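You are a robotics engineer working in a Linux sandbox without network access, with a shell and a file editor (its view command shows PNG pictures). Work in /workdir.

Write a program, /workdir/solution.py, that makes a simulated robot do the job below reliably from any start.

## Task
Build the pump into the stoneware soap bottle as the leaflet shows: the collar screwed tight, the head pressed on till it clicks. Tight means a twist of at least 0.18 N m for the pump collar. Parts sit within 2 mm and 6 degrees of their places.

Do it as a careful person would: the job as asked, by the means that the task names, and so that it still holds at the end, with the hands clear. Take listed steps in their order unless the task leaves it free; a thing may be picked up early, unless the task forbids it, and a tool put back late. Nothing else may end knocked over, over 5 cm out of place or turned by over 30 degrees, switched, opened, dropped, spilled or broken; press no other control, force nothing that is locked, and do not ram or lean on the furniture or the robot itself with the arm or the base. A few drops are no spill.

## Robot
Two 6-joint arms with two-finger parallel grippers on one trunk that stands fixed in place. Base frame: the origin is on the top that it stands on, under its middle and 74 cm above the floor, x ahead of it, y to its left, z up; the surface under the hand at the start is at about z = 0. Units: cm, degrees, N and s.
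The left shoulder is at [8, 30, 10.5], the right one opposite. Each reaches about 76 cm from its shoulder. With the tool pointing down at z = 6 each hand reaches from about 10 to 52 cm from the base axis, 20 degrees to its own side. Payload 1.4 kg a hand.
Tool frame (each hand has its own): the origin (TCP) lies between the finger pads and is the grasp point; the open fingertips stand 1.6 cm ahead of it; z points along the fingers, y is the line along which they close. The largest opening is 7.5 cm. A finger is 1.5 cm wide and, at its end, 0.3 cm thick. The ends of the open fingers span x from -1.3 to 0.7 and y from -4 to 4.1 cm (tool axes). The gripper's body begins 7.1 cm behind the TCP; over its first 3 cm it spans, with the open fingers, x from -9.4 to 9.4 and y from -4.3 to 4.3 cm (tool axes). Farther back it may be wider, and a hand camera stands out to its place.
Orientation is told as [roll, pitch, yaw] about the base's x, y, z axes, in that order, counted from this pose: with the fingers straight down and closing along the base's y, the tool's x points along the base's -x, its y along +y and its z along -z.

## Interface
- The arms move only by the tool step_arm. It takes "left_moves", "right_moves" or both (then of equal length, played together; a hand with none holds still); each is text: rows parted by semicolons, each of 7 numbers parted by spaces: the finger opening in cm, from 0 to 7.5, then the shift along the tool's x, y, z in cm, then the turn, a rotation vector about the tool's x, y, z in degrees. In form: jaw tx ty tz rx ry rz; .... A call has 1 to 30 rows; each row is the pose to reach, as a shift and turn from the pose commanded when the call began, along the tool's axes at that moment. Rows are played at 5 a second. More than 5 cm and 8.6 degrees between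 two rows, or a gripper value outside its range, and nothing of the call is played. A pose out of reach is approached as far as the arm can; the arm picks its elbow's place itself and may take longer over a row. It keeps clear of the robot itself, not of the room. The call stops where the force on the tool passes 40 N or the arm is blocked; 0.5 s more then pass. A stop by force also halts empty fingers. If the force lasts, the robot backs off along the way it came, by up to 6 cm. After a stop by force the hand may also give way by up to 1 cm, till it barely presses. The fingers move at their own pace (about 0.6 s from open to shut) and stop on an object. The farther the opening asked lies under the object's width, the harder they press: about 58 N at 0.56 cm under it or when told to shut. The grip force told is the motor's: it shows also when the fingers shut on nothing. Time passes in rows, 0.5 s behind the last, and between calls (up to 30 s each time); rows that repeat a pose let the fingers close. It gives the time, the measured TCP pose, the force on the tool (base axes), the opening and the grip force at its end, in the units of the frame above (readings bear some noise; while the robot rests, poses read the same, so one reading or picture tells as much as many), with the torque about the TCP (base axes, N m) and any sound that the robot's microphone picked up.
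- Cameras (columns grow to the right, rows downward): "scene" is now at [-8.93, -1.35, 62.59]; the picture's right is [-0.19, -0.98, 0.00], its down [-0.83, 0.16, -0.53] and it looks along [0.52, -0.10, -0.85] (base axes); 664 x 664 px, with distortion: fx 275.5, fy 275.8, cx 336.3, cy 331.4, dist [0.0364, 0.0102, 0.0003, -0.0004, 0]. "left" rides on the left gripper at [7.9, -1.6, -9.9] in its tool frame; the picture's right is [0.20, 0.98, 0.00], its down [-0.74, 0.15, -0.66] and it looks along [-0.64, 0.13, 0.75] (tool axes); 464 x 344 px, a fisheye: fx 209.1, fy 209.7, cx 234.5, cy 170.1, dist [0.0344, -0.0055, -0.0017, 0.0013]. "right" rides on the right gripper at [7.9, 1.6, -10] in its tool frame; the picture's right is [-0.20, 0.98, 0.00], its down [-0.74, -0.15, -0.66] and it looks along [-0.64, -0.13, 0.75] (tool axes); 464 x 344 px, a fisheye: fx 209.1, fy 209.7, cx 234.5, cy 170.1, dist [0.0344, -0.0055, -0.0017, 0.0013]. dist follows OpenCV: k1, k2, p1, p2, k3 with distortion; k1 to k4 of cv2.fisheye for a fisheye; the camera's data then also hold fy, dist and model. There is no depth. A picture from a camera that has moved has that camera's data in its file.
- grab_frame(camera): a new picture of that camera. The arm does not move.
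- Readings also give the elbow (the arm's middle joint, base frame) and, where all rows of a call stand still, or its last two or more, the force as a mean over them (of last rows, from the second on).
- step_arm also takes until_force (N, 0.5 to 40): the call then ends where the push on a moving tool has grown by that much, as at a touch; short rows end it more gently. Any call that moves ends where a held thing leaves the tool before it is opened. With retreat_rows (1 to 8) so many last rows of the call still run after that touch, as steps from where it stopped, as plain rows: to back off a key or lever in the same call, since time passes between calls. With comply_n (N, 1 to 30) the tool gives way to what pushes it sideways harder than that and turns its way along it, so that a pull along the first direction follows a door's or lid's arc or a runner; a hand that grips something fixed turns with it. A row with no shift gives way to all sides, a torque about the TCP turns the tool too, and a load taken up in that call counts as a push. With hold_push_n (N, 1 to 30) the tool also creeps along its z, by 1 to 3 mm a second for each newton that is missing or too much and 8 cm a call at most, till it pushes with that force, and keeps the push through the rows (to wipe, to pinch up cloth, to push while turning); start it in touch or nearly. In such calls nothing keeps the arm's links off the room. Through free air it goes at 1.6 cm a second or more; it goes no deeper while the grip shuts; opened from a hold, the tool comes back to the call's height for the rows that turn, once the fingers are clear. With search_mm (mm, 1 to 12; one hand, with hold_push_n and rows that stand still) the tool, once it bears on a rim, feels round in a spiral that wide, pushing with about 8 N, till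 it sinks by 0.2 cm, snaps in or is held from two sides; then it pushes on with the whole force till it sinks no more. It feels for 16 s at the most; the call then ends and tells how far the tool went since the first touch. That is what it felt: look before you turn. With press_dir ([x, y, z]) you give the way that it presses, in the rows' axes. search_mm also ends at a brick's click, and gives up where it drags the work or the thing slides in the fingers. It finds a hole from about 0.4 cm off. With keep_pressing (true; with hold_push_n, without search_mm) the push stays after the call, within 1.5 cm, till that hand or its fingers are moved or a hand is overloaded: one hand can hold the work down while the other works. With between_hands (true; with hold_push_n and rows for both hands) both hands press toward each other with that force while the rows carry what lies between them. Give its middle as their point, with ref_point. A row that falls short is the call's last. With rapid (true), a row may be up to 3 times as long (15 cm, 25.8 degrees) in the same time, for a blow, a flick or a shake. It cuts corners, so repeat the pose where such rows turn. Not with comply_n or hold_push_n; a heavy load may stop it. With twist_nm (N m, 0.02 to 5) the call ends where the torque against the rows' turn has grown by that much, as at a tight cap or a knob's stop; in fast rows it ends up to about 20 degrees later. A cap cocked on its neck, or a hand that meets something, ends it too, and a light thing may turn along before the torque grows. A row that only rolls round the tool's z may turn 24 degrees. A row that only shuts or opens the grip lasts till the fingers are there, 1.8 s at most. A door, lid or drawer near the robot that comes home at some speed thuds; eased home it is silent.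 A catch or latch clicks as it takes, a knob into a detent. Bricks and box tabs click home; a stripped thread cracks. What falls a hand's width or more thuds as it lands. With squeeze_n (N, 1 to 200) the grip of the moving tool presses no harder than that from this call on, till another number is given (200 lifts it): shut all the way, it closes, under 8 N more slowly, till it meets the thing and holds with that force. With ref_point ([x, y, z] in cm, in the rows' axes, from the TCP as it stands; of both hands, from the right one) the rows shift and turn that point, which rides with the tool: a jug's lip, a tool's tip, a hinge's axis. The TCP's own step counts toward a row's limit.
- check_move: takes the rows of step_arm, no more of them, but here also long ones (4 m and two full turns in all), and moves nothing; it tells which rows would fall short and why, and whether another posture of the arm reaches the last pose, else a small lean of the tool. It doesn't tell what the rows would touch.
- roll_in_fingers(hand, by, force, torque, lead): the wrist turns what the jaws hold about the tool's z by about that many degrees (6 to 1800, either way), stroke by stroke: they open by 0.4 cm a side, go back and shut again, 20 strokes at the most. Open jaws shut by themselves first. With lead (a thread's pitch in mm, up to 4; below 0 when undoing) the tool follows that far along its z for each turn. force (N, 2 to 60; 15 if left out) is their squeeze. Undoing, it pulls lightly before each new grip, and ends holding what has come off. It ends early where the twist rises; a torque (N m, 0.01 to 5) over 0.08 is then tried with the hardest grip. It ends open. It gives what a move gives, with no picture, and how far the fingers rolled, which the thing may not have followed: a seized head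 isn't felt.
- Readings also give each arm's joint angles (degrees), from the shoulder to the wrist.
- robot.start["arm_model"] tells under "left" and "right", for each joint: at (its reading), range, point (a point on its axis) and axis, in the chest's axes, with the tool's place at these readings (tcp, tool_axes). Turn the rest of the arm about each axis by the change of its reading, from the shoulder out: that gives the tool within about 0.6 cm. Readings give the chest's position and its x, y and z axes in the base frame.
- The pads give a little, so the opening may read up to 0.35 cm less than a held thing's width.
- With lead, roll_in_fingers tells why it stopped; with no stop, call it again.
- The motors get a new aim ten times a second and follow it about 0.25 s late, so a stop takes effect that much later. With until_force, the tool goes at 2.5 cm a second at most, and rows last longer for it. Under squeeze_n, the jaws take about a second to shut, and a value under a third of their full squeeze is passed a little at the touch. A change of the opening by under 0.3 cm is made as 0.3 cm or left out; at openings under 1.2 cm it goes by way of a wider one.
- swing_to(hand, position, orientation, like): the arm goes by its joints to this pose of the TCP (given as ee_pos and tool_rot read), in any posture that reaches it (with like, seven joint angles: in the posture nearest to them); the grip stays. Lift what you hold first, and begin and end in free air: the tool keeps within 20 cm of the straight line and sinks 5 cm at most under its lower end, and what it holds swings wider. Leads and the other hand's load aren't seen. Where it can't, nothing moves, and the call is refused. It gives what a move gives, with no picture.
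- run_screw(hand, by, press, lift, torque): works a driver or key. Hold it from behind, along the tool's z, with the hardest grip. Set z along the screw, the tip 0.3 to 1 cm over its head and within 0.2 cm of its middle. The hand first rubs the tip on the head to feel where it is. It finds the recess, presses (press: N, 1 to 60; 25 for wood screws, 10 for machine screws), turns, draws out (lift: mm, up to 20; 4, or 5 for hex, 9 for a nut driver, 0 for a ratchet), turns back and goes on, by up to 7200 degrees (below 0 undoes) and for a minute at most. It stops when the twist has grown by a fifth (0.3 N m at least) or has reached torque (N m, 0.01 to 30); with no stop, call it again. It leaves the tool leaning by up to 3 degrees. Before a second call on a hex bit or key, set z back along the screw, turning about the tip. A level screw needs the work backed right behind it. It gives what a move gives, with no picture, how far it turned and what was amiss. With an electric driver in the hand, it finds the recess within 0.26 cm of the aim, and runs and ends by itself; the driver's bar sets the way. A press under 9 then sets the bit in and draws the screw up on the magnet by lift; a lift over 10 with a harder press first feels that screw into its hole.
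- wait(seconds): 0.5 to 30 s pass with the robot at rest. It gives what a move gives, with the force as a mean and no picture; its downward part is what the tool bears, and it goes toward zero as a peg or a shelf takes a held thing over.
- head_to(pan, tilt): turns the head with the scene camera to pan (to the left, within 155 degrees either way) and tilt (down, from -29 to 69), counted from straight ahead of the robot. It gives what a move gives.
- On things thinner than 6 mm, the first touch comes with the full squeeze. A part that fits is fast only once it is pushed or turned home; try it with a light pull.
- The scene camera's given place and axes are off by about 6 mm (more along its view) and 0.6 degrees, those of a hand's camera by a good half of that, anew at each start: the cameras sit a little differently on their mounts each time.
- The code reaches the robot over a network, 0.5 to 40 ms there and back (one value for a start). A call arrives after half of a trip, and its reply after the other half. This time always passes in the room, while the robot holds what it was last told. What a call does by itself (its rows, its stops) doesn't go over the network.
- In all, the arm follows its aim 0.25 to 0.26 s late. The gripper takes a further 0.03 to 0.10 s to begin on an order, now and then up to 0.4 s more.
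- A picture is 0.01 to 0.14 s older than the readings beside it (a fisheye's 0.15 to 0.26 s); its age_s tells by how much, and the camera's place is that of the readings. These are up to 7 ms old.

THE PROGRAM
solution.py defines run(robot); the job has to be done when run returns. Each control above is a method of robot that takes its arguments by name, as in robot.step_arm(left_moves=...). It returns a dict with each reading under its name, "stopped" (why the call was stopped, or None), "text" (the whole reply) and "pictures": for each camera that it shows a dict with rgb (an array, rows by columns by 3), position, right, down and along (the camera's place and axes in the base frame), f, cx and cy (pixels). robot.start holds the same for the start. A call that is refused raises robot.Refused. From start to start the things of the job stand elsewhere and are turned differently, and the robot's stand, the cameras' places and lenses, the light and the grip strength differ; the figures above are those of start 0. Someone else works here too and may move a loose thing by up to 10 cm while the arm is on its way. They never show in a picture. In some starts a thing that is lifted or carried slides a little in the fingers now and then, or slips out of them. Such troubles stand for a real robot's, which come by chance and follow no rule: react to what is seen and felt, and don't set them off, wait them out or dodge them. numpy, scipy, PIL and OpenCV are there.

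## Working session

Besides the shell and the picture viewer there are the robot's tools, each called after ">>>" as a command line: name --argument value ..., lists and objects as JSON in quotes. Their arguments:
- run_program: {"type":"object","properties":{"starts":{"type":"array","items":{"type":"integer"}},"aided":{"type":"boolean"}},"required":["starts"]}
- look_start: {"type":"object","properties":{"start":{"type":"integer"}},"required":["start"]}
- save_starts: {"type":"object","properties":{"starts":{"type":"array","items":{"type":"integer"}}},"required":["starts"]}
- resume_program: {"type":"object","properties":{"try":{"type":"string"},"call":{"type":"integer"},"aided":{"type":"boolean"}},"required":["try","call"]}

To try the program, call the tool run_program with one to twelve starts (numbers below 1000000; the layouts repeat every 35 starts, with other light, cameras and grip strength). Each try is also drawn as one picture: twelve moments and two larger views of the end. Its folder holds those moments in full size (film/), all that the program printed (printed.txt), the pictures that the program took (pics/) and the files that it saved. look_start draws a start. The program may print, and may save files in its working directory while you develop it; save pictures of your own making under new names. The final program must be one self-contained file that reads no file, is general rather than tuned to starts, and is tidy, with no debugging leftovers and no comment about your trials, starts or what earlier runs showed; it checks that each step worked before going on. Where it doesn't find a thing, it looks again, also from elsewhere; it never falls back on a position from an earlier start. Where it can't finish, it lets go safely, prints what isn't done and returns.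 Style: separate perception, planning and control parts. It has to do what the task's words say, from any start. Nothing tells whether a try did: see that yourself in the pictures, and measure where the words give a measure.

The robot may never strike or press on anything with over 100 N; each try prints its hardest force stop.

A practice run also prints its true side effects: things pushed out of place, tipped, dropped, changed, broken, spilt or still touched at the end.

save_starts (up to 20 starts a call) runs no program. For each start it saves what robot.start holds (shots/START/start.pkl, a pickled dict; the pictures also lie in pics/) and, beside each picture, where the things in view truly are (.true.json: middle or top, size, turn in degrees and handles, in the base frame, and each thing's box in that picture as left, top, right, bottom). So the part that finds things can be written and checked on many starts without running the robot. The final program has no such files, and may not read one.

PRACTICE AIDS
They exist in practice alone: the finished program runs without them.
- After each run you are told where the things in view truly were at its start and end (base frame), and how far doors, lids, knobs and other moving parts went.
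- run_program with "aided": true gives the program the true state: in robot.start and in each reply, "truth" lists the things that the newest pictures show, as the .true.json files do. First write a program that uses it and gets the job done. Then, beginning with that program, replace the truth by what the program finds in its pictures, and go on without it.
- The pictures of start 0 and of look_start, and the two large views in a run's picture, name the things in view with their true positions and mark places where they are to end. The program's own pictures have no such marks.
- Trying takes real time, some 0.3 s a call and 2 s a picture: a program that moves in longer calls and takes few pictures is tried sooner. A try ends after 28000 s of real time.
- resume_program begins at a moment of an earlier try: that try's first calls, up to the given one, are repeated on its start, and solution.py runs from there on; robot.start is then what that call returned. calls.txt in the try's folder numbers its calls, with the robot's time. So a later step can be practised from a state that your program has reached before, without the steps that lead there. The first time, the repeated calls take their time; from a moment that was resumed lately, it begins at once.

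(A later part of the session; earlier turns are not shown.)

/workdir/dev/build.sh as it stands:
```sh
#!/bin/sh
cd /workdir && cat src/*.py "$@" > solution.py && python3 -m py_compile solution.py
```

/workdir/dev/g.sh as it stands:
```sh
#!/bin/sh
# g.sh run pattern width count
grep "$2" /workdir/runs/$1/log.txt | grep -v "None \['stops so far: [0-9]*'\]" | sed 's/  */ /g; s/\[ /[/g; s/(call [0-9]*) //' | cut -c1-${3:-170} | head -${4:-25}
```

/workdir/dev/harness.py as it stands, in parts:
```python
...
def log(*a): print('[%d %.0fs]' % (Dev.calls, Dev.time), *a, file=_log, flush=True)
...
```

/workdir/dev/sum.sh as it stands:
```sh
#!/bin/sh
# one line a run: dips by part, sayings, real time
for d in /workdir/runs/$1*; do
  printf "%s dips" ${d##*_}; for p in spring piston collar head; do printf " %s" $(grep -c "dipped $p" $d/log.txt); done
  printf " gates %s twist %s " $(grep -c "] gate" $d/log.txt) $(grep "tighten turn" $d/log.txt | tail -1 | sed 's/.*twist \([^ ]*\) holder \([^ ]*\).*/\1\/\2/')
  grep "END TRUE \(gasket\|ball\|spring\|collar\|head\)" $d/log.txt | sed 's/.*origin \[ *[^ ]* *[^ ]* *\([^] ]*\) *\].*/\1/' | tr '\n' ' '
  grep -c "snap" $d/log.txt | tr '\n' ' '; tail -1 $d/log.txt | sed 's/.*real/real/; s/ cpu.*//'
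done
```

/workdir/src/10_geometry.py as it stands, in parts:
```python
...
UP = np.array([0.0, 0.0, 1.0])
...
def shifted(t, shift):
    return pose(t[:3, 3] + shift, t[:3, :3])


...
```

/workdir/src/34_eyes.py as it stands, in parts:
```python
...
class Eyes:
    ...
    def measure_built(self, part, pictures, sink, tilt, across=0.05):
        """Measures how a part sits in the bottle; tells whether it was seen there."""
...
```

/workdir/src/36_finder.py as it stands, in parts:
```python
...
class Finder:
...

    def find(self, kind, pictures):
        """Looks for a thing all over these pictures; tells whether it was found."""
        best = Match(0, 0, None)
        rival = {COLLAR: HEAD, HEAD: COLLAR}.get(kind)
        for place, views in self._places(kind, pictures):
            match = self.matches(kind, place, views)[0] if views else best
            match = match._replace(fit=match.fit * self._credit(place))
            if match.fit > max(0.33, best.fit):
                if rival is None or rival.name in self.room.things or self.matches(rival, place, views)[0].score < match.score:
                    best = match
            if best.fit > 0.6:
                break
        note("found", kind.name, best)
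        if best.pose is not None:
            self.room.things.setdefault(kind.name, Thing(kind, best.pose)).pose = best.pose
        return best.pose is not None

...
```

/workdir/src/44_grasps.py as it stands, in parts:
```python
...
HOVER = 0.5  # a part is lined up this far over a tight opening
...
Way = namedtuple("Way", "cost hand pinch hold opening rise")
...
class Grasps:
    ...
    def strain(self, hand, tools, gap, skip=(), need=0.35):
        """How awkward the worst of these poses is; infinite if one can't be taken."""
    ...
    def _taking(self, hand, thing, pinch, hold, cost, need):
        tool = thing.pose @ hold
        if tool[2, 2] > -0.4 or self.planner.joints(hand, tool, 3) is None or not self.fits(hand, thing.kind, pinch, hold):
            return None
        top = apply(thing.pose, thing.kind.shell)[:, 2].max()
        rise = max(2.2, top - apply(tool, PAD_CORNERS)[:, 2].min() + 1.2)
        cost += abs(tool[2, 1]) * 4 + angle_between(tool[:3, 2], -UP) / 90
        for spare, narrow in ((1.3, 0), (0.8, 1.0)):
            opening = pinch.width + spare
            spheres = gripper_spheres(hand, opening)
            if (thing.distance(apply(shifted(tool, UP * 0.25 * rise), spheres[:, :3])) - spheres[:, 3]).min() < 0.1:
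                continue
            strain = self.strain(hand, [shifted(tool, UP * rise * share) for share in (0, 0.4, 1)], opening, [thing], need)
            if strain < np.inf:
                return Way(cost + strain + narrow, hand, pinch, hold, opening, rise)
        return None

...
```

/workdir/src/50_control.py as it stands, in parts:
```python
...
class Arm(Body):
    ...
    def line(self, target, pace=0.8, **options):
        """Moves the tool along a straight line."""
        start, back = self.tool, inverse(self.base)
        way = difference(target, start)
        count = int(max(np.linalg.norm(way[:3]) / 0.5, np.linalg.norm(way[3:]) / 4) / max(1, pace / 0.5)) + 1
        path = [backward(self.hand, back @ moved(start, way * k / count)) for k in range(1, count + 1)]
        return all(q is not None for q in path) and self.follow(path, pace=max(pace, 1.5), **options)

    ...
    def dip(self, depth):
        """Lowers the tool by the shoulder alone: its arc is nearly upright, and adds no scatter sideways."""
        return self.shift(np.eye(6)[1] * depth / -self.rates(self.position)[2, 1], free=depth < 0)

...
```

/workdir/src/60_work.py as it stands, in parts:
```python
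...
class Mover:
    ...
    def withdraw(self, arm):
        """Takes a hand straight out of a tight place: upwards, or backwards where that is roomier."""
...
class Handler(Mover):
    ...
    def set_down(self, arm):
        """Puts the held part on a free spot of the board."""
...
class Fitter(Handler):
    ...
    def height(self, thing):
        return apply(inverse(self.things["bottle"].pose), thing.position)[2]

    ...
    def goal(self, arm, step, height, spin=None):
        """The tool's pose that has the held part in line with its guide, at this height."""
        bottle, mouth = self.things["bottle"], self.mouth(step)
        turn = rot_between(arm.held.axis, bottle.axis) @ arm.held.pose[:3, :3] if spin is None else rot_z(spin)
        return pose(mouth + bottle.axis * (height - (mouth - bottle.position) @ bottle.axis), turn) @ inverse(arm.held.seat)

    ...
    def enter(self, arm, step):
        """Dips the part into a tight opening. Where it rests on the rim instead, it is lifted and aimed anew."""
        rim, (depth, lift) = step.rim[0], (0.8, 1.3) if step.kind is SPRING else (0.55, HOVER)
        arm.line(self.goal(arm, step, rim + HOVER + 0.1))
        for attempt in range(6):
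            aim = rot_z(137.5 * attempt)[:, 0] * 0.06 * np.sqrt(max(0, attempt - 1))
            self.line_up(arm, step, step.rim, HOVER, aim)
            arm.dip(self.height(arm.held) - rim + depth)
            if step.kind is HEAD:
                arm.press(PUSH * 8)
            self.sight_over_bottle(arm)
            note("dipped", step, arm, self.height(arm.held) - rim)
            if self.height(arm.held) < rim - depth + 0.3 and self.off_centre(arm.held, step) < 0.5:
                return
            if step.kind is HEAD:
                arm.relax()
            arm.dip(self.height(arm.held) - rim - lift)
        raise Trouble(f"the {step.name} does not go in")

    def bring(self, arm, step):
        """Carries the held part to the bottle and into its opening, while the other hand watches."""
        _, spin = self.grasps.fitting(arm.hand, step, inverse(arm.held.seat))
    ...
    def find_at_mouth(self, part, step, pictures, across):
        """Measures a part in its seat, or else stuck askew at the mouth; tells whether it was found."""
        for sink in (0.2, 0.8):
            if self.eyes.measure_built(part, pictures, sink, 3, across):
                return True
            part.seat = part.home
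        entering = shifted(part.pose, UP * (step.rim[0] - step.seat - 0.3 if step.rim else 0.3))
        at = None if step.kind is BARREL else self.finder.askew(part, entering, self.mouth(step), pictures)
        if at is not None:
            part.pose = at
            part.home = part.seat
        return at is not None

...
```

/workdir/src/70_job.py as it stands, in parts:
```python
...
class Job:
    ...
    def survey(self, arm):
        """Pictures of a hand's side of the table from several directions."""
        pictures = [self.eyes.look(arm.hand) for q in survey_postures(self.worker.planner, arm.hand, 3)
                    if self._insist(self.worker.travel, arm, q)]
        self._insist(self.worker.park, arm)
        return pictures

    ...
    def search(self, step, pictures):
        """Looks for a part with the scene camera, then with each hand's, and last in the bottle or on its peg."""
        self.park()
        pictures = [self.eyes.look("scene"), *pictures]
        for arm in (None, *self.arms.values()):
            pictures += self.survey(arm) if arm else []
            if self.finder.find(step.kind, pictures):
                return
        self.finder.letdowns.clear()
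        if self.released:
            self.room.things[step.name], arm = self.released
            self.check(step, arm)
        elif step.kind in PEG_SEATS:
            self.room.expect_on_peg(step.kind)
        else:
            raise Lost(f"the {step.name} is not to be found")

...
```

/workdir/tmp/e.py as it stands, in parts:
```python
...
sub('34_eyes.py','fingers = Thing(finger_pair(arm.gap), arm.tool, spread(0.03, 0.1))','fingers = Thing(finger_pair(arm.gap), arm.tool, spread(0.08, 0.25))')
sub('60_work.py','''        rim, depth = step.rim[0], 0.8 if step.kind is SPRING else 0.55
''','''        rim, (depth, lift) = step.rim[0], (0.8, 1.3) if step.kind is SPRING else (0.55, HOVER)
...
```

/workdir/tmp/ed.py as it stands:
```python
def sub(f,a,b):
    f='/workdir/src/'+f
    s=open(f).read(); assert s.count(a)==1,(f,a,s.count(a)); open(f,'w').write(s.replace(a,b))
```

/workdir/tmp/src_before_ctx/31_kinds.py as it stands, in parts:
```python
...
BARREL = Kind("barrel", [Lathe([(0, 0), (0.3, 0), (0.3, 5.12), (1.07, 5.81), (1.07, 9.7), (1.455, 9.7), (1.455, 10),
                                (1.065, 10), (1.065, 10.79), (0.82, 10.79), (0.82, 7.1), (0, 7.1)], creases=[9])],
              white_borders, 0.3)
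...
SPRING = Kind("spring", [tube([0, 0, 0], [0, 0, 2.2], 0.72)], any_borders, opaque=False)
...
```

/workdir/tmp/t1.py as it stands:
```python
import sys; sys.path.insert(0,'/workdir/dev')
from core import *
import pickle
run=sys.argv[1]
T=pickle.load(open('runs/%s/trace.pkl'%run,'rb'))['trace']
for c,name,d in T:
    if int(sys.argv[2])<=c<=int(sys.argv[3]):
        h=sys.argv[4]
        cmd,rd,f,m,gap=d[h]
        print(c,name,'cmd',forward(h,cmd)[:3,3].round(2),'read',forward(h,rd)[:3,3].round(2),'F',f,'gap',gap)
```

```bash
cd /workdir && cat > tmp/p1.py <<'EOF'
import sys; sys.path.insert(0,'tmp')
from ed import sub
sub('44_grasps.py', """            if strain < np.inf:
                return Way(cost + strain + narrow, hand, pinch, hold, opening, rise)
""", """            for hover in rise + np.arange(0, 5, 1.5) if strain < np.inf else ():
                if self.strain(hand, [shifted(tool, UP * hover)], opening, need=0.5) < np.inf:
                    return Way(cost + strain + narrow, hand, pinch, hold, opening, hover)
""")
sub('60_work.py', """        for sink in (0.2, 0.8):
            if self.eyes.measure_built(part, pictures, sink, 3, across):""", """        for sink in (0.2, 0.8):
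            if self.eyes.measure_built(part, pictures, sink, 0.25 if step.kind is BARREL else 3, across):""")
sub('60_work.py', """        \"\"\"Dips the part into a tight opening. Where it rests on the rim instead, it is lifted and aimed anew.\"\"\"
        rim, (depth, lift) = step.rim[0], (0.8, 1.3) if step.kind is SPRING else (0.55, HOVER)
        arm.line(self.goal(arm, step, rim + HOVER + 0.1))
        for attempt in range(6):""", """        \"\"\"Dips the part into a tight opening. Where it rests on the rim instead, it is lifted and aimed anew.
        The spring tips in the fingers then, which can't be seen well, so it is soon put down to be taken afresh.\"\"\"
        rim, (depth, lift, attempts) = step.rim[0], (0.8, 1.3, 4) if step.kind is SPRING else (0.55, HOVER, 6)
        arm.line(self.goal(arm, step, rim + HOVER + 0.1))
        for attempt in range(attempts):""")
sub('60_work.py', """            arm.dip(self.height(arm.held) - rim - lift)
        raise""", """            arm.dip(self.height(arm.held) - rim - lift)
        if step.kind is SPRING:
            self.withdraw(arm)
            self.set_down(arm)
        raise""")
sub('36_finder.py', """    def find(self, kind, pictures):
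        \"\"\"Looks for a thing all over these pictures; tells whether it was found.\"\"\"""", """    def find(self, kind, pictures, least=0.33):
        \"\"\"Looks for a thing all over these pictures; tells whether a match at least so good was found.\"\"\"""")
sub('36_finder.py', "if match.fit > max(0.33, best.fit):", "if match.fit > max(least, best.fit):")
sub('70_job.py', """        for arm in (None, *self.arms.values()):
            pictures += self.survey(arm) if arm else []
            if self.finder.find(step.kind, pictures):""", """        for arm, least in zip((None, *self.arms.values()), (0.52, 0.48, 0.33)):
            pictures += self.survey(arm) if arm else []
            if self.finder.find(step.kind, pictures, least):""")
EOF
python3 tmp/p1.py; cat dev/x3.py; cat > dev/x4.py <<'EOF'
RESUME='/workdir/runs/033_start51/state_591.pkl'
EOF
sh dev/build.sh dev/harness.py dev/x4.py; grep -h "found [a-z]* fit" runs/02[45]_*/log.txt runs/033_*/log.txt | awk -F'[[ ]' '$2>45' | grep -v bottle | sed 's/  */ /g; s/\[ /[/g' | cut -c1-120 | head -30
```

```text
RESUME = '/workdir/runs/025_start14/state_37.pkl'
def run(robot):
    try:
        job = restore(robot, RESUME); W = job.worker; step = STEPS[0]; Dev.tag = 'x'
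        for arm in W.arms.values(): arm.command = None; arm.read(robot.start); arm.jaw = arm.gap
        left = W.arms['left']; left.pinch = step.pinch
        left.line(shifted(left.tool, UP * 3.5)); W.watcher = W.arms['right']
        W.eyes.measure_bottle(W.eyes.look('right'))
        put_in = W.put_in; first = [1]
        def fake(step, arm):
            if first: first.pop(); return left
            return put_in(step, arm)
        W.put_in = fake
        checkpoint_ = globals()['checkpoint']; globals()['checkpoint'] = lambda name: None
        job.build(step)
    except Exception:
        log(traceback.format_exc()); _print(traceback.format_exc()[-700:])
    finally: log('END', rel('gasket')); dump()
[295 459s] found collar fit 0.73 at [32.03 -15.01 4.1 ] t177 err [-0.11 -0.04 -0.07] T180
[632 1006s] found head fit 0.38 at [42.23 12.47 1.58] t24 err [0.03 -0.1 -0.22]
[644 1032s] found head fit 0.38 at [43.01 13.42 1.51] t23 err [-0.11 0.19 0.12]
[668 1084s] found head fit 0.75 at [42.66 12.97 1.46] t22 err [-0.05 0.06 0.13]
[679 1106s] found head fit 0.35 at [42.48 12.79 1.5 ] t19 err [0.12 -0.03 -0.26]
[703 1154s] found head fit 0.71 at [43.06 13.46 1.39] t17 err [0.15 0.19 -0.3 ]
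[669 1015s] found head fit 0.63 at [46.83 2.26 1.93] t63 err [-2.19 -1.88 2.24] T180
[218 365s] found spring fit 0.83 at [28.97 13.29 1.26] t9 err [-0.4 0.23 0.04]
[186 334s] found spring fit 0.73 at [38.61 25.69 1.48] t28 err [0.12 0.03 0.15]
[289 447s] found collar fit 0.71 at [22.95 -24.93 -0.02] t0 err [-0.03 -0.15 -0.05]
[82 141s] found gasket fit 0.52 at [17.93 -0.15 1.29] t65 err [-22.57 -13.51 -10.06] T64
[90 155s] found gasket fit 0.48 at [18.71 21.65 1.35] t71 err [-21.78 8.31 -10.01] T64
[152 271s] found gasket fit 0.43 at [43.35 -6.65 2.63] t84 err [2.86 -19.95 -8.75] T64
[98 157s] found barrel fit 0.56 at [22.82 29.47 2.03] t94 err [-0.62 0.02 0.69] T84
[580 953s] found head fit 0.70 at [38. 5.5 1.22] t2 err [-0.02 0.08 0.01]
[695 1055s] found head fit 0.69 at [25.37 -14.96 3.39] t178 err [0.05 -0.07 0.01] T180
[185 316s] found spring fit 0.56 at [21.95 10.13 1.89] t83 err [-1.09 -0.77 -0.27]
[103 172s] found barrel fit 0.77 at [37.99 17.51 11.74] t179 err [-3.75 -1. 4.15] T84
[137 230s] found barrel fit 0.81 at [42.37 -27.56 0.53] t85 err [-0.05 -0.25 0.03] T84
[519 942s] found head fit 0.81 at [41.57 -18.06 2.5 ] t91 err [-0.28 -0.26 0.03] T90
[280 442s] found spring fit 0.73 at [25.59 -5.62 1.16] t1 err [-0.13 -0.05 -0.04]
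[559 1000s] found head fit 0.68 at [28.83 20.77 1.97] t67 err [-0.11 0.03 -0.12] T90
[722 803s] found spring fit 0.39 at [21.67 -42.67 0.92] t97 err [-11.96 -24.51 -1.51] T180
[730 814s] found spring fit 0.38 at [17.47 -42.22 0.66] t84 err [-14.75 -25.72 -1.53] T180
[297 463s] found collar fit 0.77 at [44.42 -9.78 1.32] t4 err [-0.04 -0.1 0.08]
```

>>> resume_program --try "033_start51" --call 591 --aided true

```text
start 51: the program ran to its end; ended at 1212 s after 96 calls; force stops 0; side effects: none; picture: runs/034_start51/film.png
truly, at the start (base frame, cm): stoneware bottle middle [40.8, -3.5, 6.4], turned 79.0 degrees; neck gasket middle [27.0, 7.1, 2.3], turned -92.0 degrees; pump barrel middle [27.9, 11.6, 2.2], turned 94.0 degrees; valve ball middle [25.9, -8.4, 2.9], turned -92.0 degrees; pump spring middle [48.2, -15.7, 1.1], turned -176.0 degrees; pump piston middle [36.8, 7.6, 3.0], turned -101.0 degrees; pump collar middle [22.7, -23.0, 1.8], turned -176.0 degrees; pump head middle [42.7, 11.7, 2.3], turned 27.0 degrees; salts carton middle [54.5, 55.5, 1.0], turned -175.0 degrees; blue work board middle [32.2, -0.6, 2.4], turned -92.0 degrees; soap pump leaflet middle [61.7, 3.8, 13.3], turned -89.0 degrees; lavender soap middle [54.0, 63.5, 1.1], turned 175.0 degrees; nail brush middle [66.0, 55.5, 1.1], turned 170.0 degrees; gift box leaflet middle [35.1, 70.0, 13.3], turned 90.0 degrees; balm tin middle [65.5, 63.5, 1.0], turned 90.0 degrees
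truly, at the end (base frame, cm): stoneware bottle middle [40.6, -3.5, 6.4], turned 75.0 degrees; pump piston middle [40.6, -3.5, 13.4], turned -95.0 degrees; pump collar middle [40.6, -3.5, 11.9], turned -121.0 degrees; pump head middle [41.3, -2.1, 15.3], turned 152.0 degrees; blue work board middle [32.2, -0.6, 2.4], turned -92.0 degrees; salts carton middle [54.5, 55.5, 1.0], turned -175.0 degrees; gift box leaflet middle [35.1, 70.0, 13.3], turned 90.0 degrees
the head slipped out of the fingers
to do []
```

```bash
cd /workdir && sh dev/g.sh 034_start51 "WAY\|SAYS\|grip\|found\|dipped\|SEAT\|NOTE\|END TRUE head\|real" 190 40
```

```text
[592 1053s] found bottle NONE
[594 1059s] found bottle NONE
[596 1065s] WAY head cost 9.5 left 0 lean 0 open 3.8600000000000003 cpu 8
[609 1088s] before grip head pad off [0.1 0.22 0.03] gap 3.86 q [-18. 35. -10. 66. 1. -76.] lag [-0.65 0.05 0.11 -0.18 -0.32 -0.04]
[610 1092s] gripped head pad off [0.25 0.49 0.01] gap 2.46 q [-18. 35. -9. 66. 2. -75.] lag [-0.65 0.14 0.07 -0.01 -1.23 -0.25]
[611 1094s] NOTE step_arm stopped in row 7 (left hand): the held thing left the tool; the commanded pose is now the measured one ['stopped in row 7 (left hand): the held thing left the tool;
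[611 1094s] SAYS the head slipped out of the fingers
[619 1105s] found head fit 0.70 at [50.37 12.38 0.73] t64 err [-0.82 -0.15 0.33] T68
[626 1120s] WAY head cost 5.0 left 0 lean 45 open 3.8600000000000003 cpu 13
[639 1140s] before grip head pad off [0.01 -0.06 0.21] gap 3.9 q [-13. 26. 14. 19. -11. -42.] lag [0.12 1.91 0.14 -0.01 -0.06 -0.17]
[640 1143s] gripped head pad off [-0.01 0.01 -0.05] gap 2.5 q [-13. 26. 14. 19. -11. -42.] lag [0.04 1.53 0.15 -0. 0.05 -0.17]
[669 1180s] dipped head [-0.45] lag [-0.01 3.76 1.77 1.75 -6.98 -0.12] TRUE head origin [0.9 1.4 13.6] tilt 1 yaw 152.0 bottle [40.6, -3.5, 6.4] tilt 0 yaw 75.0
[673 1185s] NOTE step_arm None ['heard: snap']
[680 1193s] SEAT head [0.03 -0.03 0.34] TRUE head origin [0.7 1.4 13. ] tilt 0 yaw 152.0 bottle [40.6, -3.5, 6.4] tilt 0 yaw 75.0
[687 1212s] SAYS to do []
[687 1212s] END TRUE head origin [0.7 1.4 13. ] tilt 0 yaw 152.0 bottle [40.6, -3.5, 6.4] tilt 0 yaw 75.0
[687 1212s] real 1926 s cpu 20 s, 687 calls, 30 pictures
```

View /workdir/runs/034_start51/film.png

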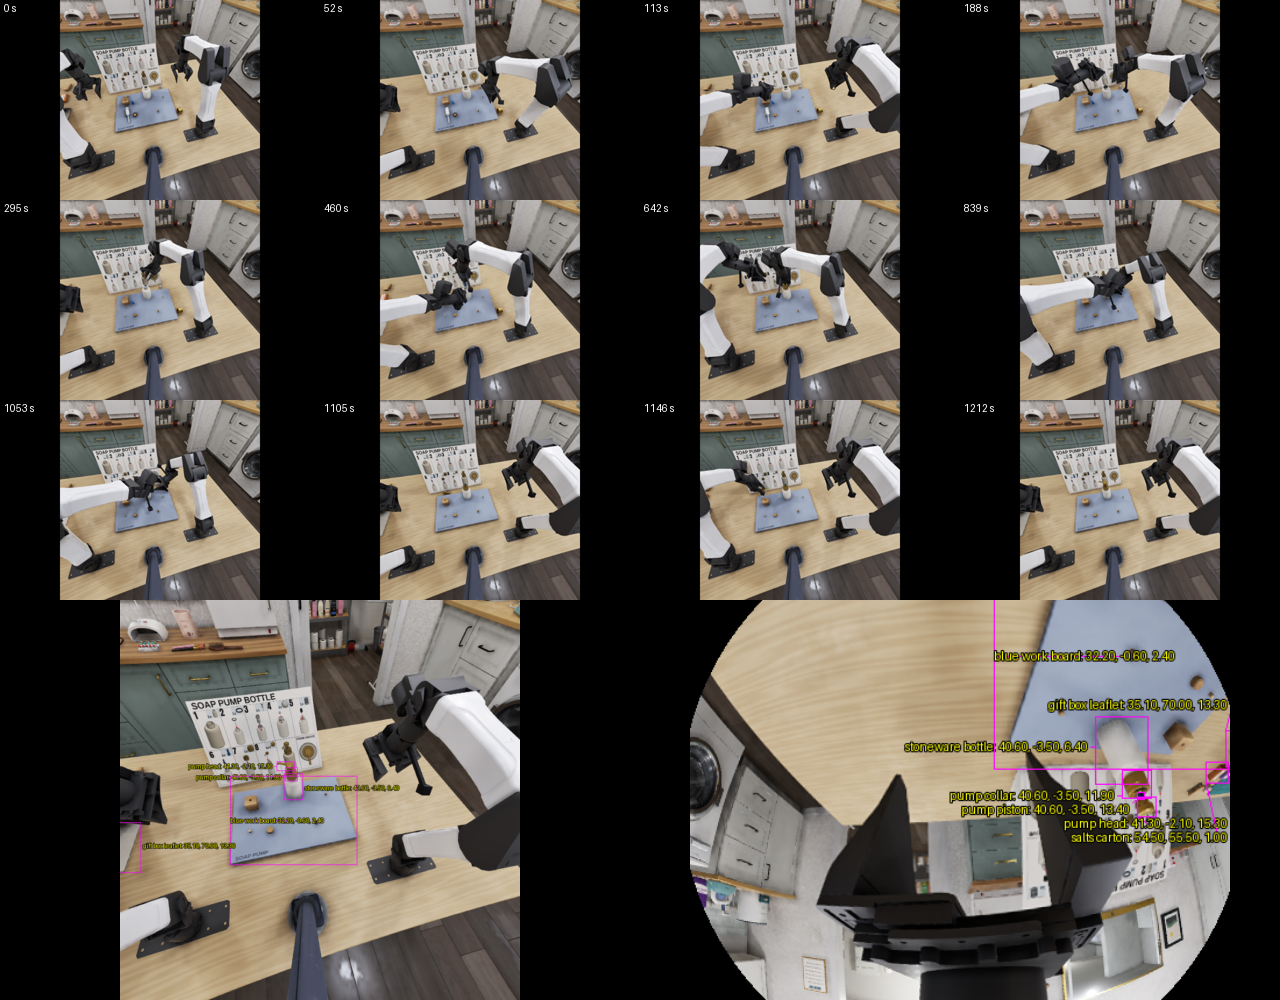

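```bash
cd /workdir && sh dev/build.sh dev/harness.py && cat > dev/mem.sh <<'EOF'
#!/bin/sh
while true; do echo "$(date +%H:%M) $(free -m | awk '/Mem/{print $3, $7}') $(ps -eo rss,comm --sort=-rss | awk 'NR>1 && NR<6 {printf "%d ", $1/1024}')"; sleep 120; done
EOF
nohup sh dev/mem.sh > tmp/mem.txt 2>&1 &
echo started; df -h /workdir | tail -1
```

```text
started
/dev/vda        252G   12G   70G  15% /
```

>>> run_program --starts '[134,135,108,123,129,118,127,138]' --aided true

```text
start 134: the program ran to its end; ended at 960 s after 602 calls; force stops 0; side effects: none; picture: runs/035_start134/film.png
truly, at the start (base frame, cm): stoneware bottle middle [39.1, 3.8, 6.4], turned -115.0 degrees; neck gasket middle [27.4, 16.8, 2.3], turned -93.0 degrees; pump barrel middle [41.5, 17.7, 2.2], turned -73.0 degrees; valve ball middle [26.0, 1.3, 2.9], turned -93.0 degrees; pump spring middle [43.2, 12.4, 2.3], turned 132.0 degrees; pump piston middle [31.3, -0.3, 3.0], turned 87.0 degrees; pump collar middle [32.1, -7.4, 2.7], turned 178.0 degrees; pump head middle [20.7, 8.6, 2.3], turned -164.0 degrees; blue work board middle [32.4, 9.0, 2.4], turned -93.0 degrees; soap pump leaflet middle [63.3, -0.1, 13.3], turned -102.0 degrees; salts carton middle [54.5, 65.5, 1.0], turned -175.0 degrees
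truly, at the end (base frame, cm): stoneware bottle middle [39.2, 4.0, 6.4], turned -121.0 degrees; pump piston middle [39.2, 4.0, 13.4], turned 2.0 degrees; pump collar middle [39.2, 4.0, 11.9], turned 93.0 degrees; pump head middle [39.6, 5.5, 15.3], turned 166.0 degrees; blue work board middle [32.5, 9.0, 2.4], turned -93.0 degrees
The pump is built.

start 135: the program ran to its end; ended at 1065 s after 686 calls; force stops 0; side effects: none; picture: runs/035_start135/film.png
truly, at the start (base frame, cm): stoneware bottle middle [38.3, -6.2, 6.4], turned -131.0 degrees; neck gasket middle [27.1, -0.2, 2.3], turned -89.0 degrees; pump barrel middle [21.4, 2.1, 2.4], turned -98.0 degrees; valve ball middle [26.8, -15.6, 2.9], turned -89.0 degrees; pump spring middle [30.2, 10.6, 2.3], turned -31.0 degrees; pump piston middle [31.6, -2.6, 3.0], turned 175.0 degrees; pump collar middle [45.8, -5.4, 2.7], turned -169.0 degrees; pump head middle [22.2, -16.6, 2.3], turned 11.0 degrees; blue work board middle [32.7, -7.5, 2.4], turned -89.0 degrees; salts carton middle [54.5, 55.5, 1.0], turned -175.0 degrees; soap pump leaflet middle [63.9, -6.9, 13.3], turned -92.0 degrees; lavender soap middle [54.0, 63.5, 1.1], turned 175.0 degrees; nail brush middle [66.0, 55.5, 1.1], turned 170.0 degrees; gift box leaflet middle [35.1, 70.0, 13.3], turned 90.0 degrees; balm tin middle [65.5, 63.5, 1.0], turned 90.0 degrees
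truly, at the end (base frame, cm): stoneware bottle middle [38.3, -6.0, 6.4], turned -135.0 degrees; pump piston middle [38.3, -6.1, 13.4], turned 111.0 degrees; pump collar middle [38.3, -6.0, 11.9], turned 173.0 degrees; pump head middle [36.8, -6.0, 15.4], turned -91.0 degrees; blue work board middle [32.7, -7.5, 2.4], turned -89.0 degrees; gift box leaflet middle [35.1, 70.0, 13.3], turned 90.0 degrees; salts carton middle [54.5, 55.5, 1.0], turned -175.0 degrees
the right arm does not reach
the spring is not where it was seen
The pump is built.

start 108: the program ran to its end; ended at 957 s after 630 calls; force stops 0; side effects: none; picture: runs/035_start108/film.png
truly, at the start (base frame, cm): stoneware bottle middle [30.5, -13.8, 6.4], turned -137.0 degrees; neck gasket middle [22.5, -1.1, 2.3], turned -91.0 degrees; pump barrel middle [19.5, 8.3, 2.3], turned 153.0 degrees; valve ball middle [21.8, -16.6, 2.9], turned -91.0 degrees; pump spring middle [40.2, 3.3, 2.3], turned 56.0 degrees; pump piston middle [27.3, 1.7, 3.0], turned -179.0 degrees; pump collar middle [12.1, -2.4, 2.0], turned 164.0 degrees; pump head middle [45.5, -9.7, 1.1], turned -9.0 degrees; salts carton middle [49.5, 50.5, 1.0], turned -175.0 degrees; blue work board middle [27.9, -8.7, 2.4], turned -91.0 degrees; soap pump leaflet middle [56.2, -3.2, 13.3], turned -88.0 degrees; nail brush middle [61.0, 50.5, 1.1], turned 170.0 degrees; lavender soap middle [49.0, 58.5, 1.1], turned 175.0 degrees; gift box leaflet middle [30.1, 65.0, 13.3], turned 90.0 degrees; balm tin middle [60.5, 58.5, 1.0], turned 90.0 degrees; upper deck middle [13.5, 60.0, 1.0], turned -90.0 degrees
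truly, at the end (base frame, cm): stoneware bottle middle [30.4, -13.7, 6.4], turned -139.0 degrees; pump piston middle [30.4, -13.8, 13.4], turned 166.0 degrees; pump collar middle [30.4, -13.7, 11.9], turned -50.0 degrees; pump head middle [29.3, -12.7, 15.3], turned -134.0 degrees; blue work board middle [27.9, -8.7, 2.4], turned -91.0 degrees; salts carton middle [49.5, 50.5, 1.0], turned -175.0 degrees; gift box leaflet middle [30.1, 65.0, 13.3], turned 90.0 degrees; upper deck middle [13.5, 60.0, 1.0], turned -90.0 degrees; lavender soap middle [49.0, 58.5, 1.1], turned 175.0 degrees; soap pump leaflet middle [56.2, -3.2, 13.3], turned -88.0 degrees; nail brush middle [61.0, 50.5, 1.1], turned 170.0 degrees
The pump is built.

start 123: the program ran to its end; ended at 1175 s after 738 calls; force stops 1, the hardest at 40 N; side effects: none; picture: runs/035_start123/film.png
truly, at the start (base frame, cm): stoneware bottle middle [38.1, -4.9, 6.4], turned 67.0 degrees; neck gasket middle [25.7, -1.3, 2.3], turned -84.0 degrees; pump barrel middle [46.2, -25.4, 2.2], turned -178.0 degrees; valve ball middle [26.7, -16.8, 2.9], turned -84.0 degrees; pump spring middle [29.0, 7.4, 2.3], turned 66.0 degrees; pump piston middle [30.5, -18.7, 3.0], turned 16.0 degrees; pump collar middle [21.0, -17.6, 2.7], turned -108.0 degrees; pump head middle [33.4, -28.3, 1.3], turned 128.0 degrees; blue work board middle [31.9, -8.2, 2.4], turned -84.0 degrees; salts carton middle [54.5, 50.5, 1.0], turned -175.0 degrees; soap pump leaflet middle [63.4, -13.5, 13.3], turned -87.0 degrees; lavender soap middle [54.0, 58.5, 1.1], turned 175.0 degrees; nail brush middle [66.0, 50.5, 1.1], turned 170.0 degrees; gift box leaflet middle [35.1, 65.0, 13.3], turned 90.0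 degrees; upper deck middle [18.5, 60.0, 1.0], turned -90.0 degrees; balm tin middle [65.5, 58.5, 1.0], turned 90.0 degrees
truly, at the end (base frame, cm): stoneware bottle middle [37.9, -4.7, 6.4], turned 67.0 degrees; pump piston middle [37.9, -4.7, 13.4], turned -136.0 degrees; pump collar middle [37.9, -4.7, 11.9], turned 122.0 degrees; pump head middle [36.4, -4.8, 15.4], turned -86.0 degrees; blue work board middle [31.9, -8.2, 2.4], turned -84.0 degrees; upper deck middle [18.5, 60.0, 1.0], turned -90.0 degrees; gift box leaflet middle [35.1, 65.0, 13.3], turned 90.0 degrees; salts carton middle [54.5, 50.5, 1.0], turned -175.0 degrees; soap pump leaflet middle [63.4, -13.5, 13.3], turned -87.0 degrees; lavender soap middle [54.0, 58.5, 1.1], turned 175.0 degrees
the head has tipped in the fingers
the head slipped out of the fingers
The pump is built.

start 129: the program ran to its end; ended at 947 s after 625 calls; force stops 0; side effects: none; picture: runs/035_start129/film.png
truly, at the start (base frame, cm): stoneware bottle middle [36.7, 2.7, 6.4], turned -1.0 degrees; neck gasket middle [27.5, 4.5, 2.3], turned -90.0 degrees; pump barrel middle [11.7, -3.9, 1.0], turned 64.0 degrees; valve ball middle [27.0, -11.0, 2.9], turned -90.0 degrees; pump spring middle [34.4, 15.7, 2.3], turned 64.0 degrees; pump piston middle [33.1, -10.7, 3.0], turned -91.0 degrees; pump collar middle [26.3, -26.0, 1.8], turned 10.0 degrees; pump head middle [44.4, -5.9, 2.3], turned 75.0 degrees; blue work board middle [33.0, -3.0, 2.4], turned -90.0 degrees; salts carton middle [54.5, 55.5, 1.0], turned -175.0 degrees; soap pump leaflet middle [63.3, 2.3, 13.3], turned -89.0 degrees; lavender soap middle [54.0, 63.5, 1.1], turned 175.0 degrees; nail brush middle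 [66.0, 55.5, 1.1], turned 170.0 degrees; gift box leaflet middle [35.1, 70.0, 13.3], turned 90.0 degrees; upper deck middle [18.5, 65.0, 1.0], turned -90.0 degrees; boat funnel middle [9.5, 58.5, 2.2], turned -90.0 degrees
truly, at the end (base frame, cm): stoneware bottle middle [30.1, -2.8, 6.4], turned -11.0 degrees; pump piston middle [30.1, -2.8, 13.4], turned -123.0 degrees; pump collar middle [30.1, -2.8, 11.9], turned -129.0 degrees; pump head middle [29.7, -4.3, 15.4], turned -18.0 degrees; blue work board middle [33.0, -3.0, 2.4], turned -90.0 degrees; upper deck middle [18.5, 65.0, 1.0], turned -90.0 degrees; salts carton middle [54.5, 55.5, 1.0], turned -175.0 degrees; gift box leaflet middle [35.1, 70.0, 13.3], turned 90.0 degrees
the bottle has been moved
the bottle has been moved
The pump is built.

start 118: the program ran to its end; ended at 1075 s after 704 calls; force stops 0; side effects: none; picture: runs/035_start118/film.png
truly, at the start (base frame, cm): stoneware bottle middle [34.5, 2.9, 6.4], turned 141.0 degrees; neck gasket middle [26.9, 14.7, 2.3], turned -89.0 degrees; pump barrel middle [42.8, 17.1, 2.2], turned -15.0 degrees; pump spring middle [39.6, 24.4, 2.3], turned -178.0 degrees; pump piston middle [38.4, 15.8, 3.0], turned -133.0 degrees; pump collar middle [17.2, 5.2, 2.2], turned 157.0 degrees; pump head middle [43.9, -7.9, 2.3], turned -144.0 degrees; blue work board middle [32.5, 7.3, 2.4], turned -89.0 degrees; soap pump leaflet middle [62.8, 0.2, 13.3], turned -101.0 degrees; salts carton middle [54.5, 65.5, 1.0], turned -175.0 degrees
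truly, at the end (base frame, cm): stoneware bottle middle [34.5, 2.9, 6.4], turned 136.0 degrees; pump piston middle [34.5, 2.9, 13.4], turned -123.0 degrees; pump collar middle [34.5, 2.9, 11.9], turned -20.0 degrees; pump head middle [33.4, 3.9, 15.3], turned -134.0 degrees; blue work board middle [32.5, 7.3, 2.4], turned -89.0 degrees
the bottle has been moved
the collar is not to be seen on the bottle
the head is not where it was seen
The pump is built.

start 127: the program ran to its end; ended at 977 s after 627 calls; force stops 0; side effects: none; picture: runs/035_start127/film.png
truly, at the start (base frame, cm): stoneware bottle middle [30.7, 8.3, 6.4], turned 115.0 degrees; neck gasket middle [21.2, 12.0, 2.3], turned -87.0 degrees; pump barrel middle [39.8, -2.9, 2.2], turned -121.0 degrees; valve ball middle [21.6, -3.5, 2.9], turned -87.0 degrees; pump spring middle [42.6, -7.2, 1.1], turned -127.0 degrees; pump piston middle [22.4, 1.7, 3.0], turned -100.0 degrees; pump collar middle [41.6, -12.7, 2.7], turned 7.0 degrees; pump head middle [33.3, -19.7, 1.1], turned -82.0 degrees; blue work board middle [27.1, 4.8, 2.4], turned -87.0 degrees; soap pump leaflet middle [58.7, 4.0, 13.3], turned -88.0 degrees; salts carton middle [49.5, 65.5, 1.0], turned -175.0 degrees; nail brush middle [61.0, 65.5, 1.1], turned 170.0 degrees
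truly, at the end (base frame, cm): stoneware bottle middle [30.8, 8.2, 6.4], turned 114.0 degrees; pump piston middle [30.8, 8.2, 13.4], turned -160.0 degrees; pump collar middle [30.8, 8.2, 11.9], turned 45.0 degrees; pump head middle [29.8, 7.1, 15.3], turned -43.0 degrees; blue work board middle [27.1, 4.8, 2.4], turned -87.0 degrees; soap pump leaflet middle [58.7, 4.0, 13.3], turned -88.0 degrees
The pump is built.

start 138: the program ran to its end; ended at 953 s after 612 calls; force stops 0; side effects: none; picture: runs/035_start138/film.png
truly, at the start (base frame, cm): stoneware bottle middle [35.4, 2.7, 6.4], turned -164.0 degrees; neck gasket middle [21.7, 9.5, 2.3], turned -92.0 degrees; pump barrel middle [25.5, 19.2, 2.3], turned 154.0 degrees; valve ball middle [20.8, -6.0, 2.9], turned -92.0 degrees; pump spring middle [15.6, 8.7, 2.3], turned 43.0 degrees; pump piston middle [31.8, 10.4, 3.0], turned -96.0 degrees; pump collar middle [37.8, -18.3, 2.7], turned -38.0 degrees; pump head middle [18.8, -22.9, 0.8], turned -14.0 degrees; blue work board middle [27.0, 1.9, 2.4], turned -92.0 degrees; soap pump leaflet middle [58.1, 1.4, 13.3], turned -91.0 degrees; salts carton middle [49.5, 60.5, 1.0], turned -175.0 degrees; nail brush middle [61.0, 60.5, 1.1], turned 170.0 degrees; lavender soap middle [49.0, 68.5, 1.1], turned 175.0 degrees
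truly, at the end (base frame, cm): stoneware bottle middle [35.5, 2.9, 6.4], turned -172.0 degrees; pump piston middle [35.5, 2.8, 13.4], turned -132.0 degrees; pump collar middle [35.5, 2.9, 11.9], turned -76.0 degrees; pump head middle [36.8, 3.8, 15.3], turned 128.0 degrees; blue work board middle [27.0, 1.9, 2.4], turned -92.0 degrees; salts carton middle [49.5, 60.5, 1.0], turned -175.0 degrees; soap pump leaflet middle [58.1, 1.4, 13.3], turned -91.0 degrees
The pump is built.
```

```bash
cd /workdir; sh dev/sum.sh 035; awk 'NR%6==0' tmp/mem.txt; echo; sh dev/g.sh 035_start123 "WAY head\|SAYS\|NOTE\|gripped head\|found head\|handover\|dipped head" 200 30; echo; sh dev/g.sh 035_start135 "WAY spring\|SAYS\|NOTE\|found spring" 200 30; echo;  sh dev/g.sh 035_start118 "SAYS\|NOTE\|found bottle fit" 200 30
```

```text
start108 dips 1 1 1 1 gates 20 twist 0.440/-0.420 10.46 7.6 8.3 9.23 13. 1 real 1428 s
start118 dips 3 1 1 1 gates 30 twist 0.423/-0.411 10.46 7.6 8.3 9.23 13. 1 real 1656 s
start123 dips 1 1 1 1 gates 22 twist 0.422/-0.389 10.46 7.6 8.3 9.23 13.1 1 real 1904 s
start127 dips 1 1 1 1 gates 24 twist 0.423/-0.331 10.46 7.6 8.3 9.23 13. 1 real 1398 s
start129 dips 1 1 1 1 gates 26 twist 0.466/-0.416 10.46 7.6 8.3 9.23 13.1 1 real 1505 s
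start134 dips 1 1 1 1 gates 25 twist 0.504/-0.476 10.46 7.6 8.3 9.23 13. 1 real 1524 s
start135 dips 1 1 1 1 gates 33 twist 0.425/-0.430 10.46 7.6 8.3 9.23 13.1 1 real 1610 s
start138 dips 1 1 1 1 gates 25 twist 0.436/-0.392 10.46 7.6 8.3 9.23 13. 1 real 1491 s
20:07 2746 1237 355 348 345 332 
20:19 2835 1148 377 369 362 356 
20:31 391 3593 17 15 4 3 

[13 12s] found head fit 0.70 at [32.5 -29.08 0.28] t2 err [-0.25 0.04 0.03] T7
[37 60s] found head fit 0.74 at [33.03 -29.23 0.08] t4 err [0.15 -0.04 -0.06] T7
[580 900s] WAY head cost 4.1 right 0 lean 23 open 3.3600000000000003 cpu 94
[589 917s] gripped head pad off [-0.01 0.02 -0.02] gap 2.66 q [7. -16. 52. 43. -23. 107.] lag [0.01 0.59 0.03 -0.14 0.31 0.09]
[600 935s] SAYS the head has tipped in the fingers
[604 944s] handover 0.8 [38.69 10.9 18.6 ]
[626 986s] gripped head pad off [0.02 0.11 0.07] gap 1.56 q [-2. 6. 33. 23. -67. -99.] lag [-0.18 -0. 0.1 -0.84 -1.01 -0.2 ]
[627 987s] NOTE step_arm stopped in row 2 (left hand): the held thing left the tool; the commanded pose is now the measured one ['heard: thud', 'stopped in row 2 (left hand): the held thing left the t
[633 996s] handover 0.82 [22.39 5.58 20.04]
[639 1007s] SAYS the head slipped out of the fingers
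[646 1021s] found head fit 0.66 at [32.85 21.01 2.25] t174 err [-0.66 0.12 0.21] T180
[649 1025s] WAY head cost 5.4 left spare lean 180 open 3.0 cpu 123
[656 1041s] gripped head pad off [-0.07 0.08 -0.09] gap 1.56 q [-28. 7. 31. 53. -0. 97.] lag [-0.15 0.53 0.19 -0.78 0.66 0.13]
[659 1044s] handover 2.31 [33.27 -8.12 13.81]
[677 1079s] gripped head pad off [0.05 0.06 -0.13] gap 2.51 q [6. -11. 59. 6. 57. 104.] lag [0.23 0.53 0.45 -0.57 -0.47 0.35]
[716 1142s] dipped head [-0.37] lag [-0.08 3.26 1.43 2.79 2.98 0.26] TRUE head origin [-1.2 -0.8 13.7] tilt 3 yaw -59.0 bottle [37.9, -4.7, 6.4] tilt 0 yaw 67.0
[722 1151s] NOTE step_arm None ['right hand out of reach, approached as far as the arm can: row 3 (row 3: the arm would meet the other arm; short by 0.4 cm and 1.0 degrees)', 'heard: snap']
[725 1154s] NOTE step_arm stopped in row 1 (right hand): the force on the tool passed its limit at 40 N (the readings are from after the stop); the commanded pose is now the measured one ['stopped in 
[738 1175s] SAYS The pump is built.

[13 13s] found spring fit 0.78 at [30.15 10.41 1.92] t91 err [-0.09 0.29 -0.4 ]
[37 66s] found spring fit 0.73 at [31.28 10.92 1.3 ] t13 err [-0.13 0.35 0.07]
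[154 240s] SAYS the right arm does not reach
[251 382s] WAY spring cost 0.3 right 0 lean 23 open 2.75 cpu 50
[257 396s] SAYS the spring is not where it was seen
[263 407s] found spring fit 0.63 at [25.2 5.76 1.27] t10 err [1.41 1.01 0.05]
[269 419s] WAY spring cost 0.2 right 0 lean 23 open 2.75 cpu 55
[672 1041s] NOTE step_arm None ['heard: snap']
[686 1065s] SAYS The pump is built.

[0 0s] found bottle fit 0.85 at [35.94 2.98 1. ] t0 err [-0.33 0.04 -0.2 ]
[492 750s] found bottle fit 0.60 at [36.03 3.27 1. ] t0 err [-0.24 0.23 -0.2 ]
[492 750s] SAYS the bottle has been moved
[504 774s] SAYS the collar is not to be seen on the bottle
[632 964s] SAYS the head is not where it was seen
[691 1054s] NOTE step_arm None ['heard: snap']
[704 1075s] SAYS The pump is built.
```

```bash
cd /workdir && cat > dev/r.sh <<'EOF'
#!/bin/sh
# r.sh run from to [width]
awk -F'[[ ]' -v a=$2 -v b=$3 '$2>=a && $2<=b' /workdir/runs/$1/log.txt | grep -v "None \['stops so far: [0-9]*'\]\|found bottle NONE" | sed 's/  */ /g; s/\[ /[/g; s/(call [0-9]*) //; s/ bottle \[.*//' | cut -c1-${4:-200}
EOF
sh dev/r.sh 035_start123 585 640 400 | sed 's/| bottle [^|]*//; s/| piston [^|]*//; s/| collar [^|]*//' | cut -c1-230; python3 tmp/t1.py 035_start123 716 728 right
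```

```text
[588 914s] before grip head pad off [-0.01 0.02 -0.02] gap 3.34 q [7. -16. 52. 43. -23. 107.] lag [0.01 0.59 0.03 -0.14 0.31 0.09]
[589 917s] gripped head pad off [-0.01 0.02 -0.02] gap 2.66 q [7. -16. 52. 43. -23. 107.] lag [0.01 0.59 0.03 -0.14 0.31 0.09]
[594 926s] measured #73 pics [197] 
[600 935s] measured #74 pics [199, 200] | head 0.30/238 t16.8 err [0.05 0.33 0.04] T22
[600 935s] SAYS the head has tipped in the fingers
[604 944s] measured #75 pics [201] | head 0.29/144 t17.0 err [-0.25 0.39 0.12] T22
[604 944s] handover 0.8 [38.69 10.9 18.6 ]
[615 965s] measured #76 pics [205, 206] | head 0.33/239 t60.6 err [0. 0.34 0.19] T34
[619 974s] measured #77 pics [207, 208] | head 0.32/272 t60.6 err [0.04 0.28 0.21] T34
[625 981s] measured #78 pics [209, 210] | head 0.31/285 t60.6 err [0.06 0.4 0.15] T34
[625 981s] before grip head pad off [-0.02 0.07 0.06] gap 2.93 q [-2. 6. 33. 23. -67. -99.] lag [-0.12 -0.01 0.1 -0.94 -1.01 -0.2 ]
[626 986s] gripped head pad off [0.02 0.11 0.07] gap 1.56 q [-2. 6. 33. 23. -67. -99.] lag [-0.18 -0. 0.1 -0.84 -1.01 -0.2 ]
[627 987s] NOTE step_arm stopped in row 2 (left hand): the held thing left the tool; the commanded pose is now the measured one ['heard: thud', 'stopped in row 2 (left hand): the held thing left the tool; the commanded pose is now
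[631 990s] measured #79 pics [211, 212] | head 0.03/287 t60.4 err [4.8 -8.96 17.89] T180
[633 996s] measured #80 pics [213] | head 0.00/147 t60.7 err [4.83 -8.79 17.96] T180
[633 996s] handover 0.82 [22.39 5.58 20.04]
[639 1007s] SAYS the head slipped out of the fingers
717 step_arm cmd [35.36 -3.75 14.07] read [36.67 -3.33 17.59] F [-1.4 -1.6  8.9] gap 2.43
718 step_arm cmd [34.63 -3.97 12.87] read [36.63 -3.31 17.43] F [-1.6 -1.1 11.3] gap 2.43
719 step_arm cmd [33.87 -4.23 11.72] read [36.59 -3.28 17.35] F [-2.4 -1.  14.2] gap 2.43
720 step_arm cmd [33.08 -4.51 10.62] read [36.5  -3.23 17.19] F [-1.4 -0.9 16.7] gap 2.43
721 step_arm cmd [32.26 -4.83  9.59] read [36.5  -3.3  16.85] F [-1.9 -0.8 19.2] gap 2.43
722 step_arm cmd [31.43 -5.16  8.61] read [36.45 -3.27 16.34] F [-1.  -0.5 21.4] gap 2.43
723 step_arm cmd [36.45 -3.27 16.34] read [36.44 -3.27 16.34] F [-1.  -0.8 21.2] gap 2.43
724 step_arm cmd [36.44 -3.27 16.34] read [36.44 -3.27 16.34] F [-1.5 -1.7 20.7] gap 2.43
725 step_arm cmd [34.3  -3.54 12.41] read [34.3  -3.54 12.41] F [-0.4  1.2 -1.8] gap 3.53
726 step_arm cmd [34.72 -3.58 15.79] read [35.35 -3.2  17.3 ] F [-1.1 -1.5 -1.3] gap 3.53
727 wait cmd [34.72 -3.58 15.79] read [35.33 -3.23 17.3 ] F [-1.8 -1.2 -1. ] gap 3.53
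```

```bash
cd /workdir && sh dev/r.sh 035_start118 480 512 230; echo; sh dev/g.sh 035_start135 "WAY barrel\|handover\|gripped barrel\|gate barrel\|SAYS\|CHECK" 200 22
```

```text
[483 726s] measured #72 pics [190, 191] | bottle 0.94/228 t0.0 err [0.02 -0.01 0. ] | piston 0.72/40 t0.4 err [0.02 0.09 -0.19] | collar 0.85/207 t0.3 err [0. -0.01 -0.05]
[483 726s] stroke collar [9.28] lag [-0.51 1.12 -1.48 0.77 0.66 -0.6 ] TRUE collar origin [0. 0. 9.34] tilt 0 yaw 41.0
[484 728s] CHECKPOINT tighten 484
[484 728s] TIGHTENING Strokes(cost=np.float64(2.044881030409234), hand='right', lean=np.int64(80), spin=np.int64(30), angle=30) [36.52 3.85 7.23] [-0.21 -0.79 -0.57]
[492 750s] found bottle fit 0.60 at [36.03 3.27 1. ] t0 err [-0.24 0.23 -0.2 ]
[492 750s] SAYS the bottle has been moved
[494 753s] CHECKPOINT screw 494
[504 774s] measured #73 pics [197, 198] | bottle 0.32/252 t0.0 err [-0.69 -0.1 -0. ] | piston 0.25/60 t0.7 err [-0.65 -0.09 -0.19] | collar 0.20/234 t0.5 err [-0.69 -0.14 -0.21]
[504 774s] SAYS the collar is not to be seen on the bottle
[506 777s] CHECKPOINT screw 506

[37 66s] CHECKPOINT gasket 37
[88 146s] CHECKPOINT barrel 88
[96 162s] WAY barrel cost 0.5 right 0 lean 90 open 4.2 cpu 28
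[111 191s] gripped barrel pad off [-0.02 0.01 0.04] gap 2.81 q [78. 17. 17. 55. -1. -96.] lag [0.01 0.08 0. -0.19 0.66 0.05]
[126 213s] gate barrel off [0.2 0.32 0.16] turn [1.85 -0.33 -0. ] gap 2.81 TRUE barrel origin [0.1 0.2 12.3] tilt 2 yaw 75.0 bottle [38.3, -6.2, 6.4] tilt 0 yaw -132.0
[130 216s] gate barrel off [0.1 -0.1 0.06] turn [0.08 -0.54 -0. ] gap 2.81 TRUE barrel origin [0.1 0. 12.3] tilt 0 yaw 75.0 bottle [38.3, -6.2, 6.4] tilt 0 yaw -132.0
[134 220s] gate barrel off [0.07 0.27 0.34] turn [1.3 -0.51 -0. ] gap 2.81 TRUE barrel origin [0. 0.3 5.81] tilt 1 yaw 75.0 bottle [38.3, -6.2, 6.4] tilt 0 yaw -132.0
[141 226s] gate barrel off [-0.09 -0. -0.09] turn [-0.13 0.12 0. ] gap 2.81 TRUE barrel origin [-0.2 0.1 5.41] tilt 1 yaw 75.0 bottle [38.3, -6.2, 6.4] tilt 0 yaw -132.0
[145 229s] gate barrel off [0.07 0.14 1.17] turn [2.09 0.28 -0. ] gap 2.81 TRUE barrel origin [0. 0.3 5. ] tilt 3 yaw 74.0 bottle [38.3, -6.2, 6.4] tilt 0 yaw -132.0
[154 240s] gate barrel off [0.05 0.1 1.09] turn [5.34 3.66 -0.01] gap 2.81 TRUE barrel origin [0. 0.2 4.81] tilt 6 yaw 73.0 bottle [38.3, -6.0, 6.4] tilt 1 yaw -132.0
[154 240s] SAYS the right arm does not reach
[176 273s] gate barrel off [-0.12 -0.06 -0.62] turn [-0.73 0.58 -0. ] gap 2.81 TRUE barrel origin [0. -0.1 11.61] tilt 1 yaw 105.0 bottle [38.3, -6.1, 6.4] tilt 0 yaw -132.0
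[180 276s] gate barrel off [0.05 0.2 0.12] turn [0.68 -0.62 0. ] gap 2.81 TRUE barrel origin [0.1 -0.1 12.3] tilt 1 yaw 105.0 bottle [38.3, -6.1, 6.4] tilt 0 yaw -132.0
[184 281s] gate barrel off [-0.17 -0.16 -0.38] turn [-0.84 -0.19 0. ] gap 2.81 TRUE barrel origin [-0.2 -0.1 5.1] tilt 1 yaw 106.0 bottle [38.3, -6.1, 6.4] tilt 0 yaw -132.0
[188 284s] gate barrel off [-0.04 0.02 -0.02] turn [-0.49 -0.08 0. ] gap 2.81 TRUE barrel origin [0. 0. 5.5] tilt 0 yaw 106.0 bottle [38.3, -6.1, 6.4] tilt 0 yaw -132.0
[192 287s] gate barrel off [-0.1 -0.07 -0.49] turn [-0.46 -0.36 0. ] gap 2.81 TRUE barrel origin [0. -0.1 3.31] tilt 1 yaw 106.0 bottle [38.3, -6.1, 6.4] tilt 0 yaw -132.0
[196 290s] gate barrel off [-0.01 0.01 0.05] turn [0.7 -1.27 -0. ] gap 2.81 TRUE barrel origin [0.1 0. 3.81] tilt 2 yaw 106.0 bottle [38.3, -6.1, 6.4] tilt 0 yaw -132.0
[202 298s] CHECKPOINT ball 202
[243 365s] CHECKPOINT spring 243
[257 396s] SAYS the spring is not where it was seen
[313 486s] CHECKPOINT piston 313
[370 568s] CHECKPOINT collar 370
```

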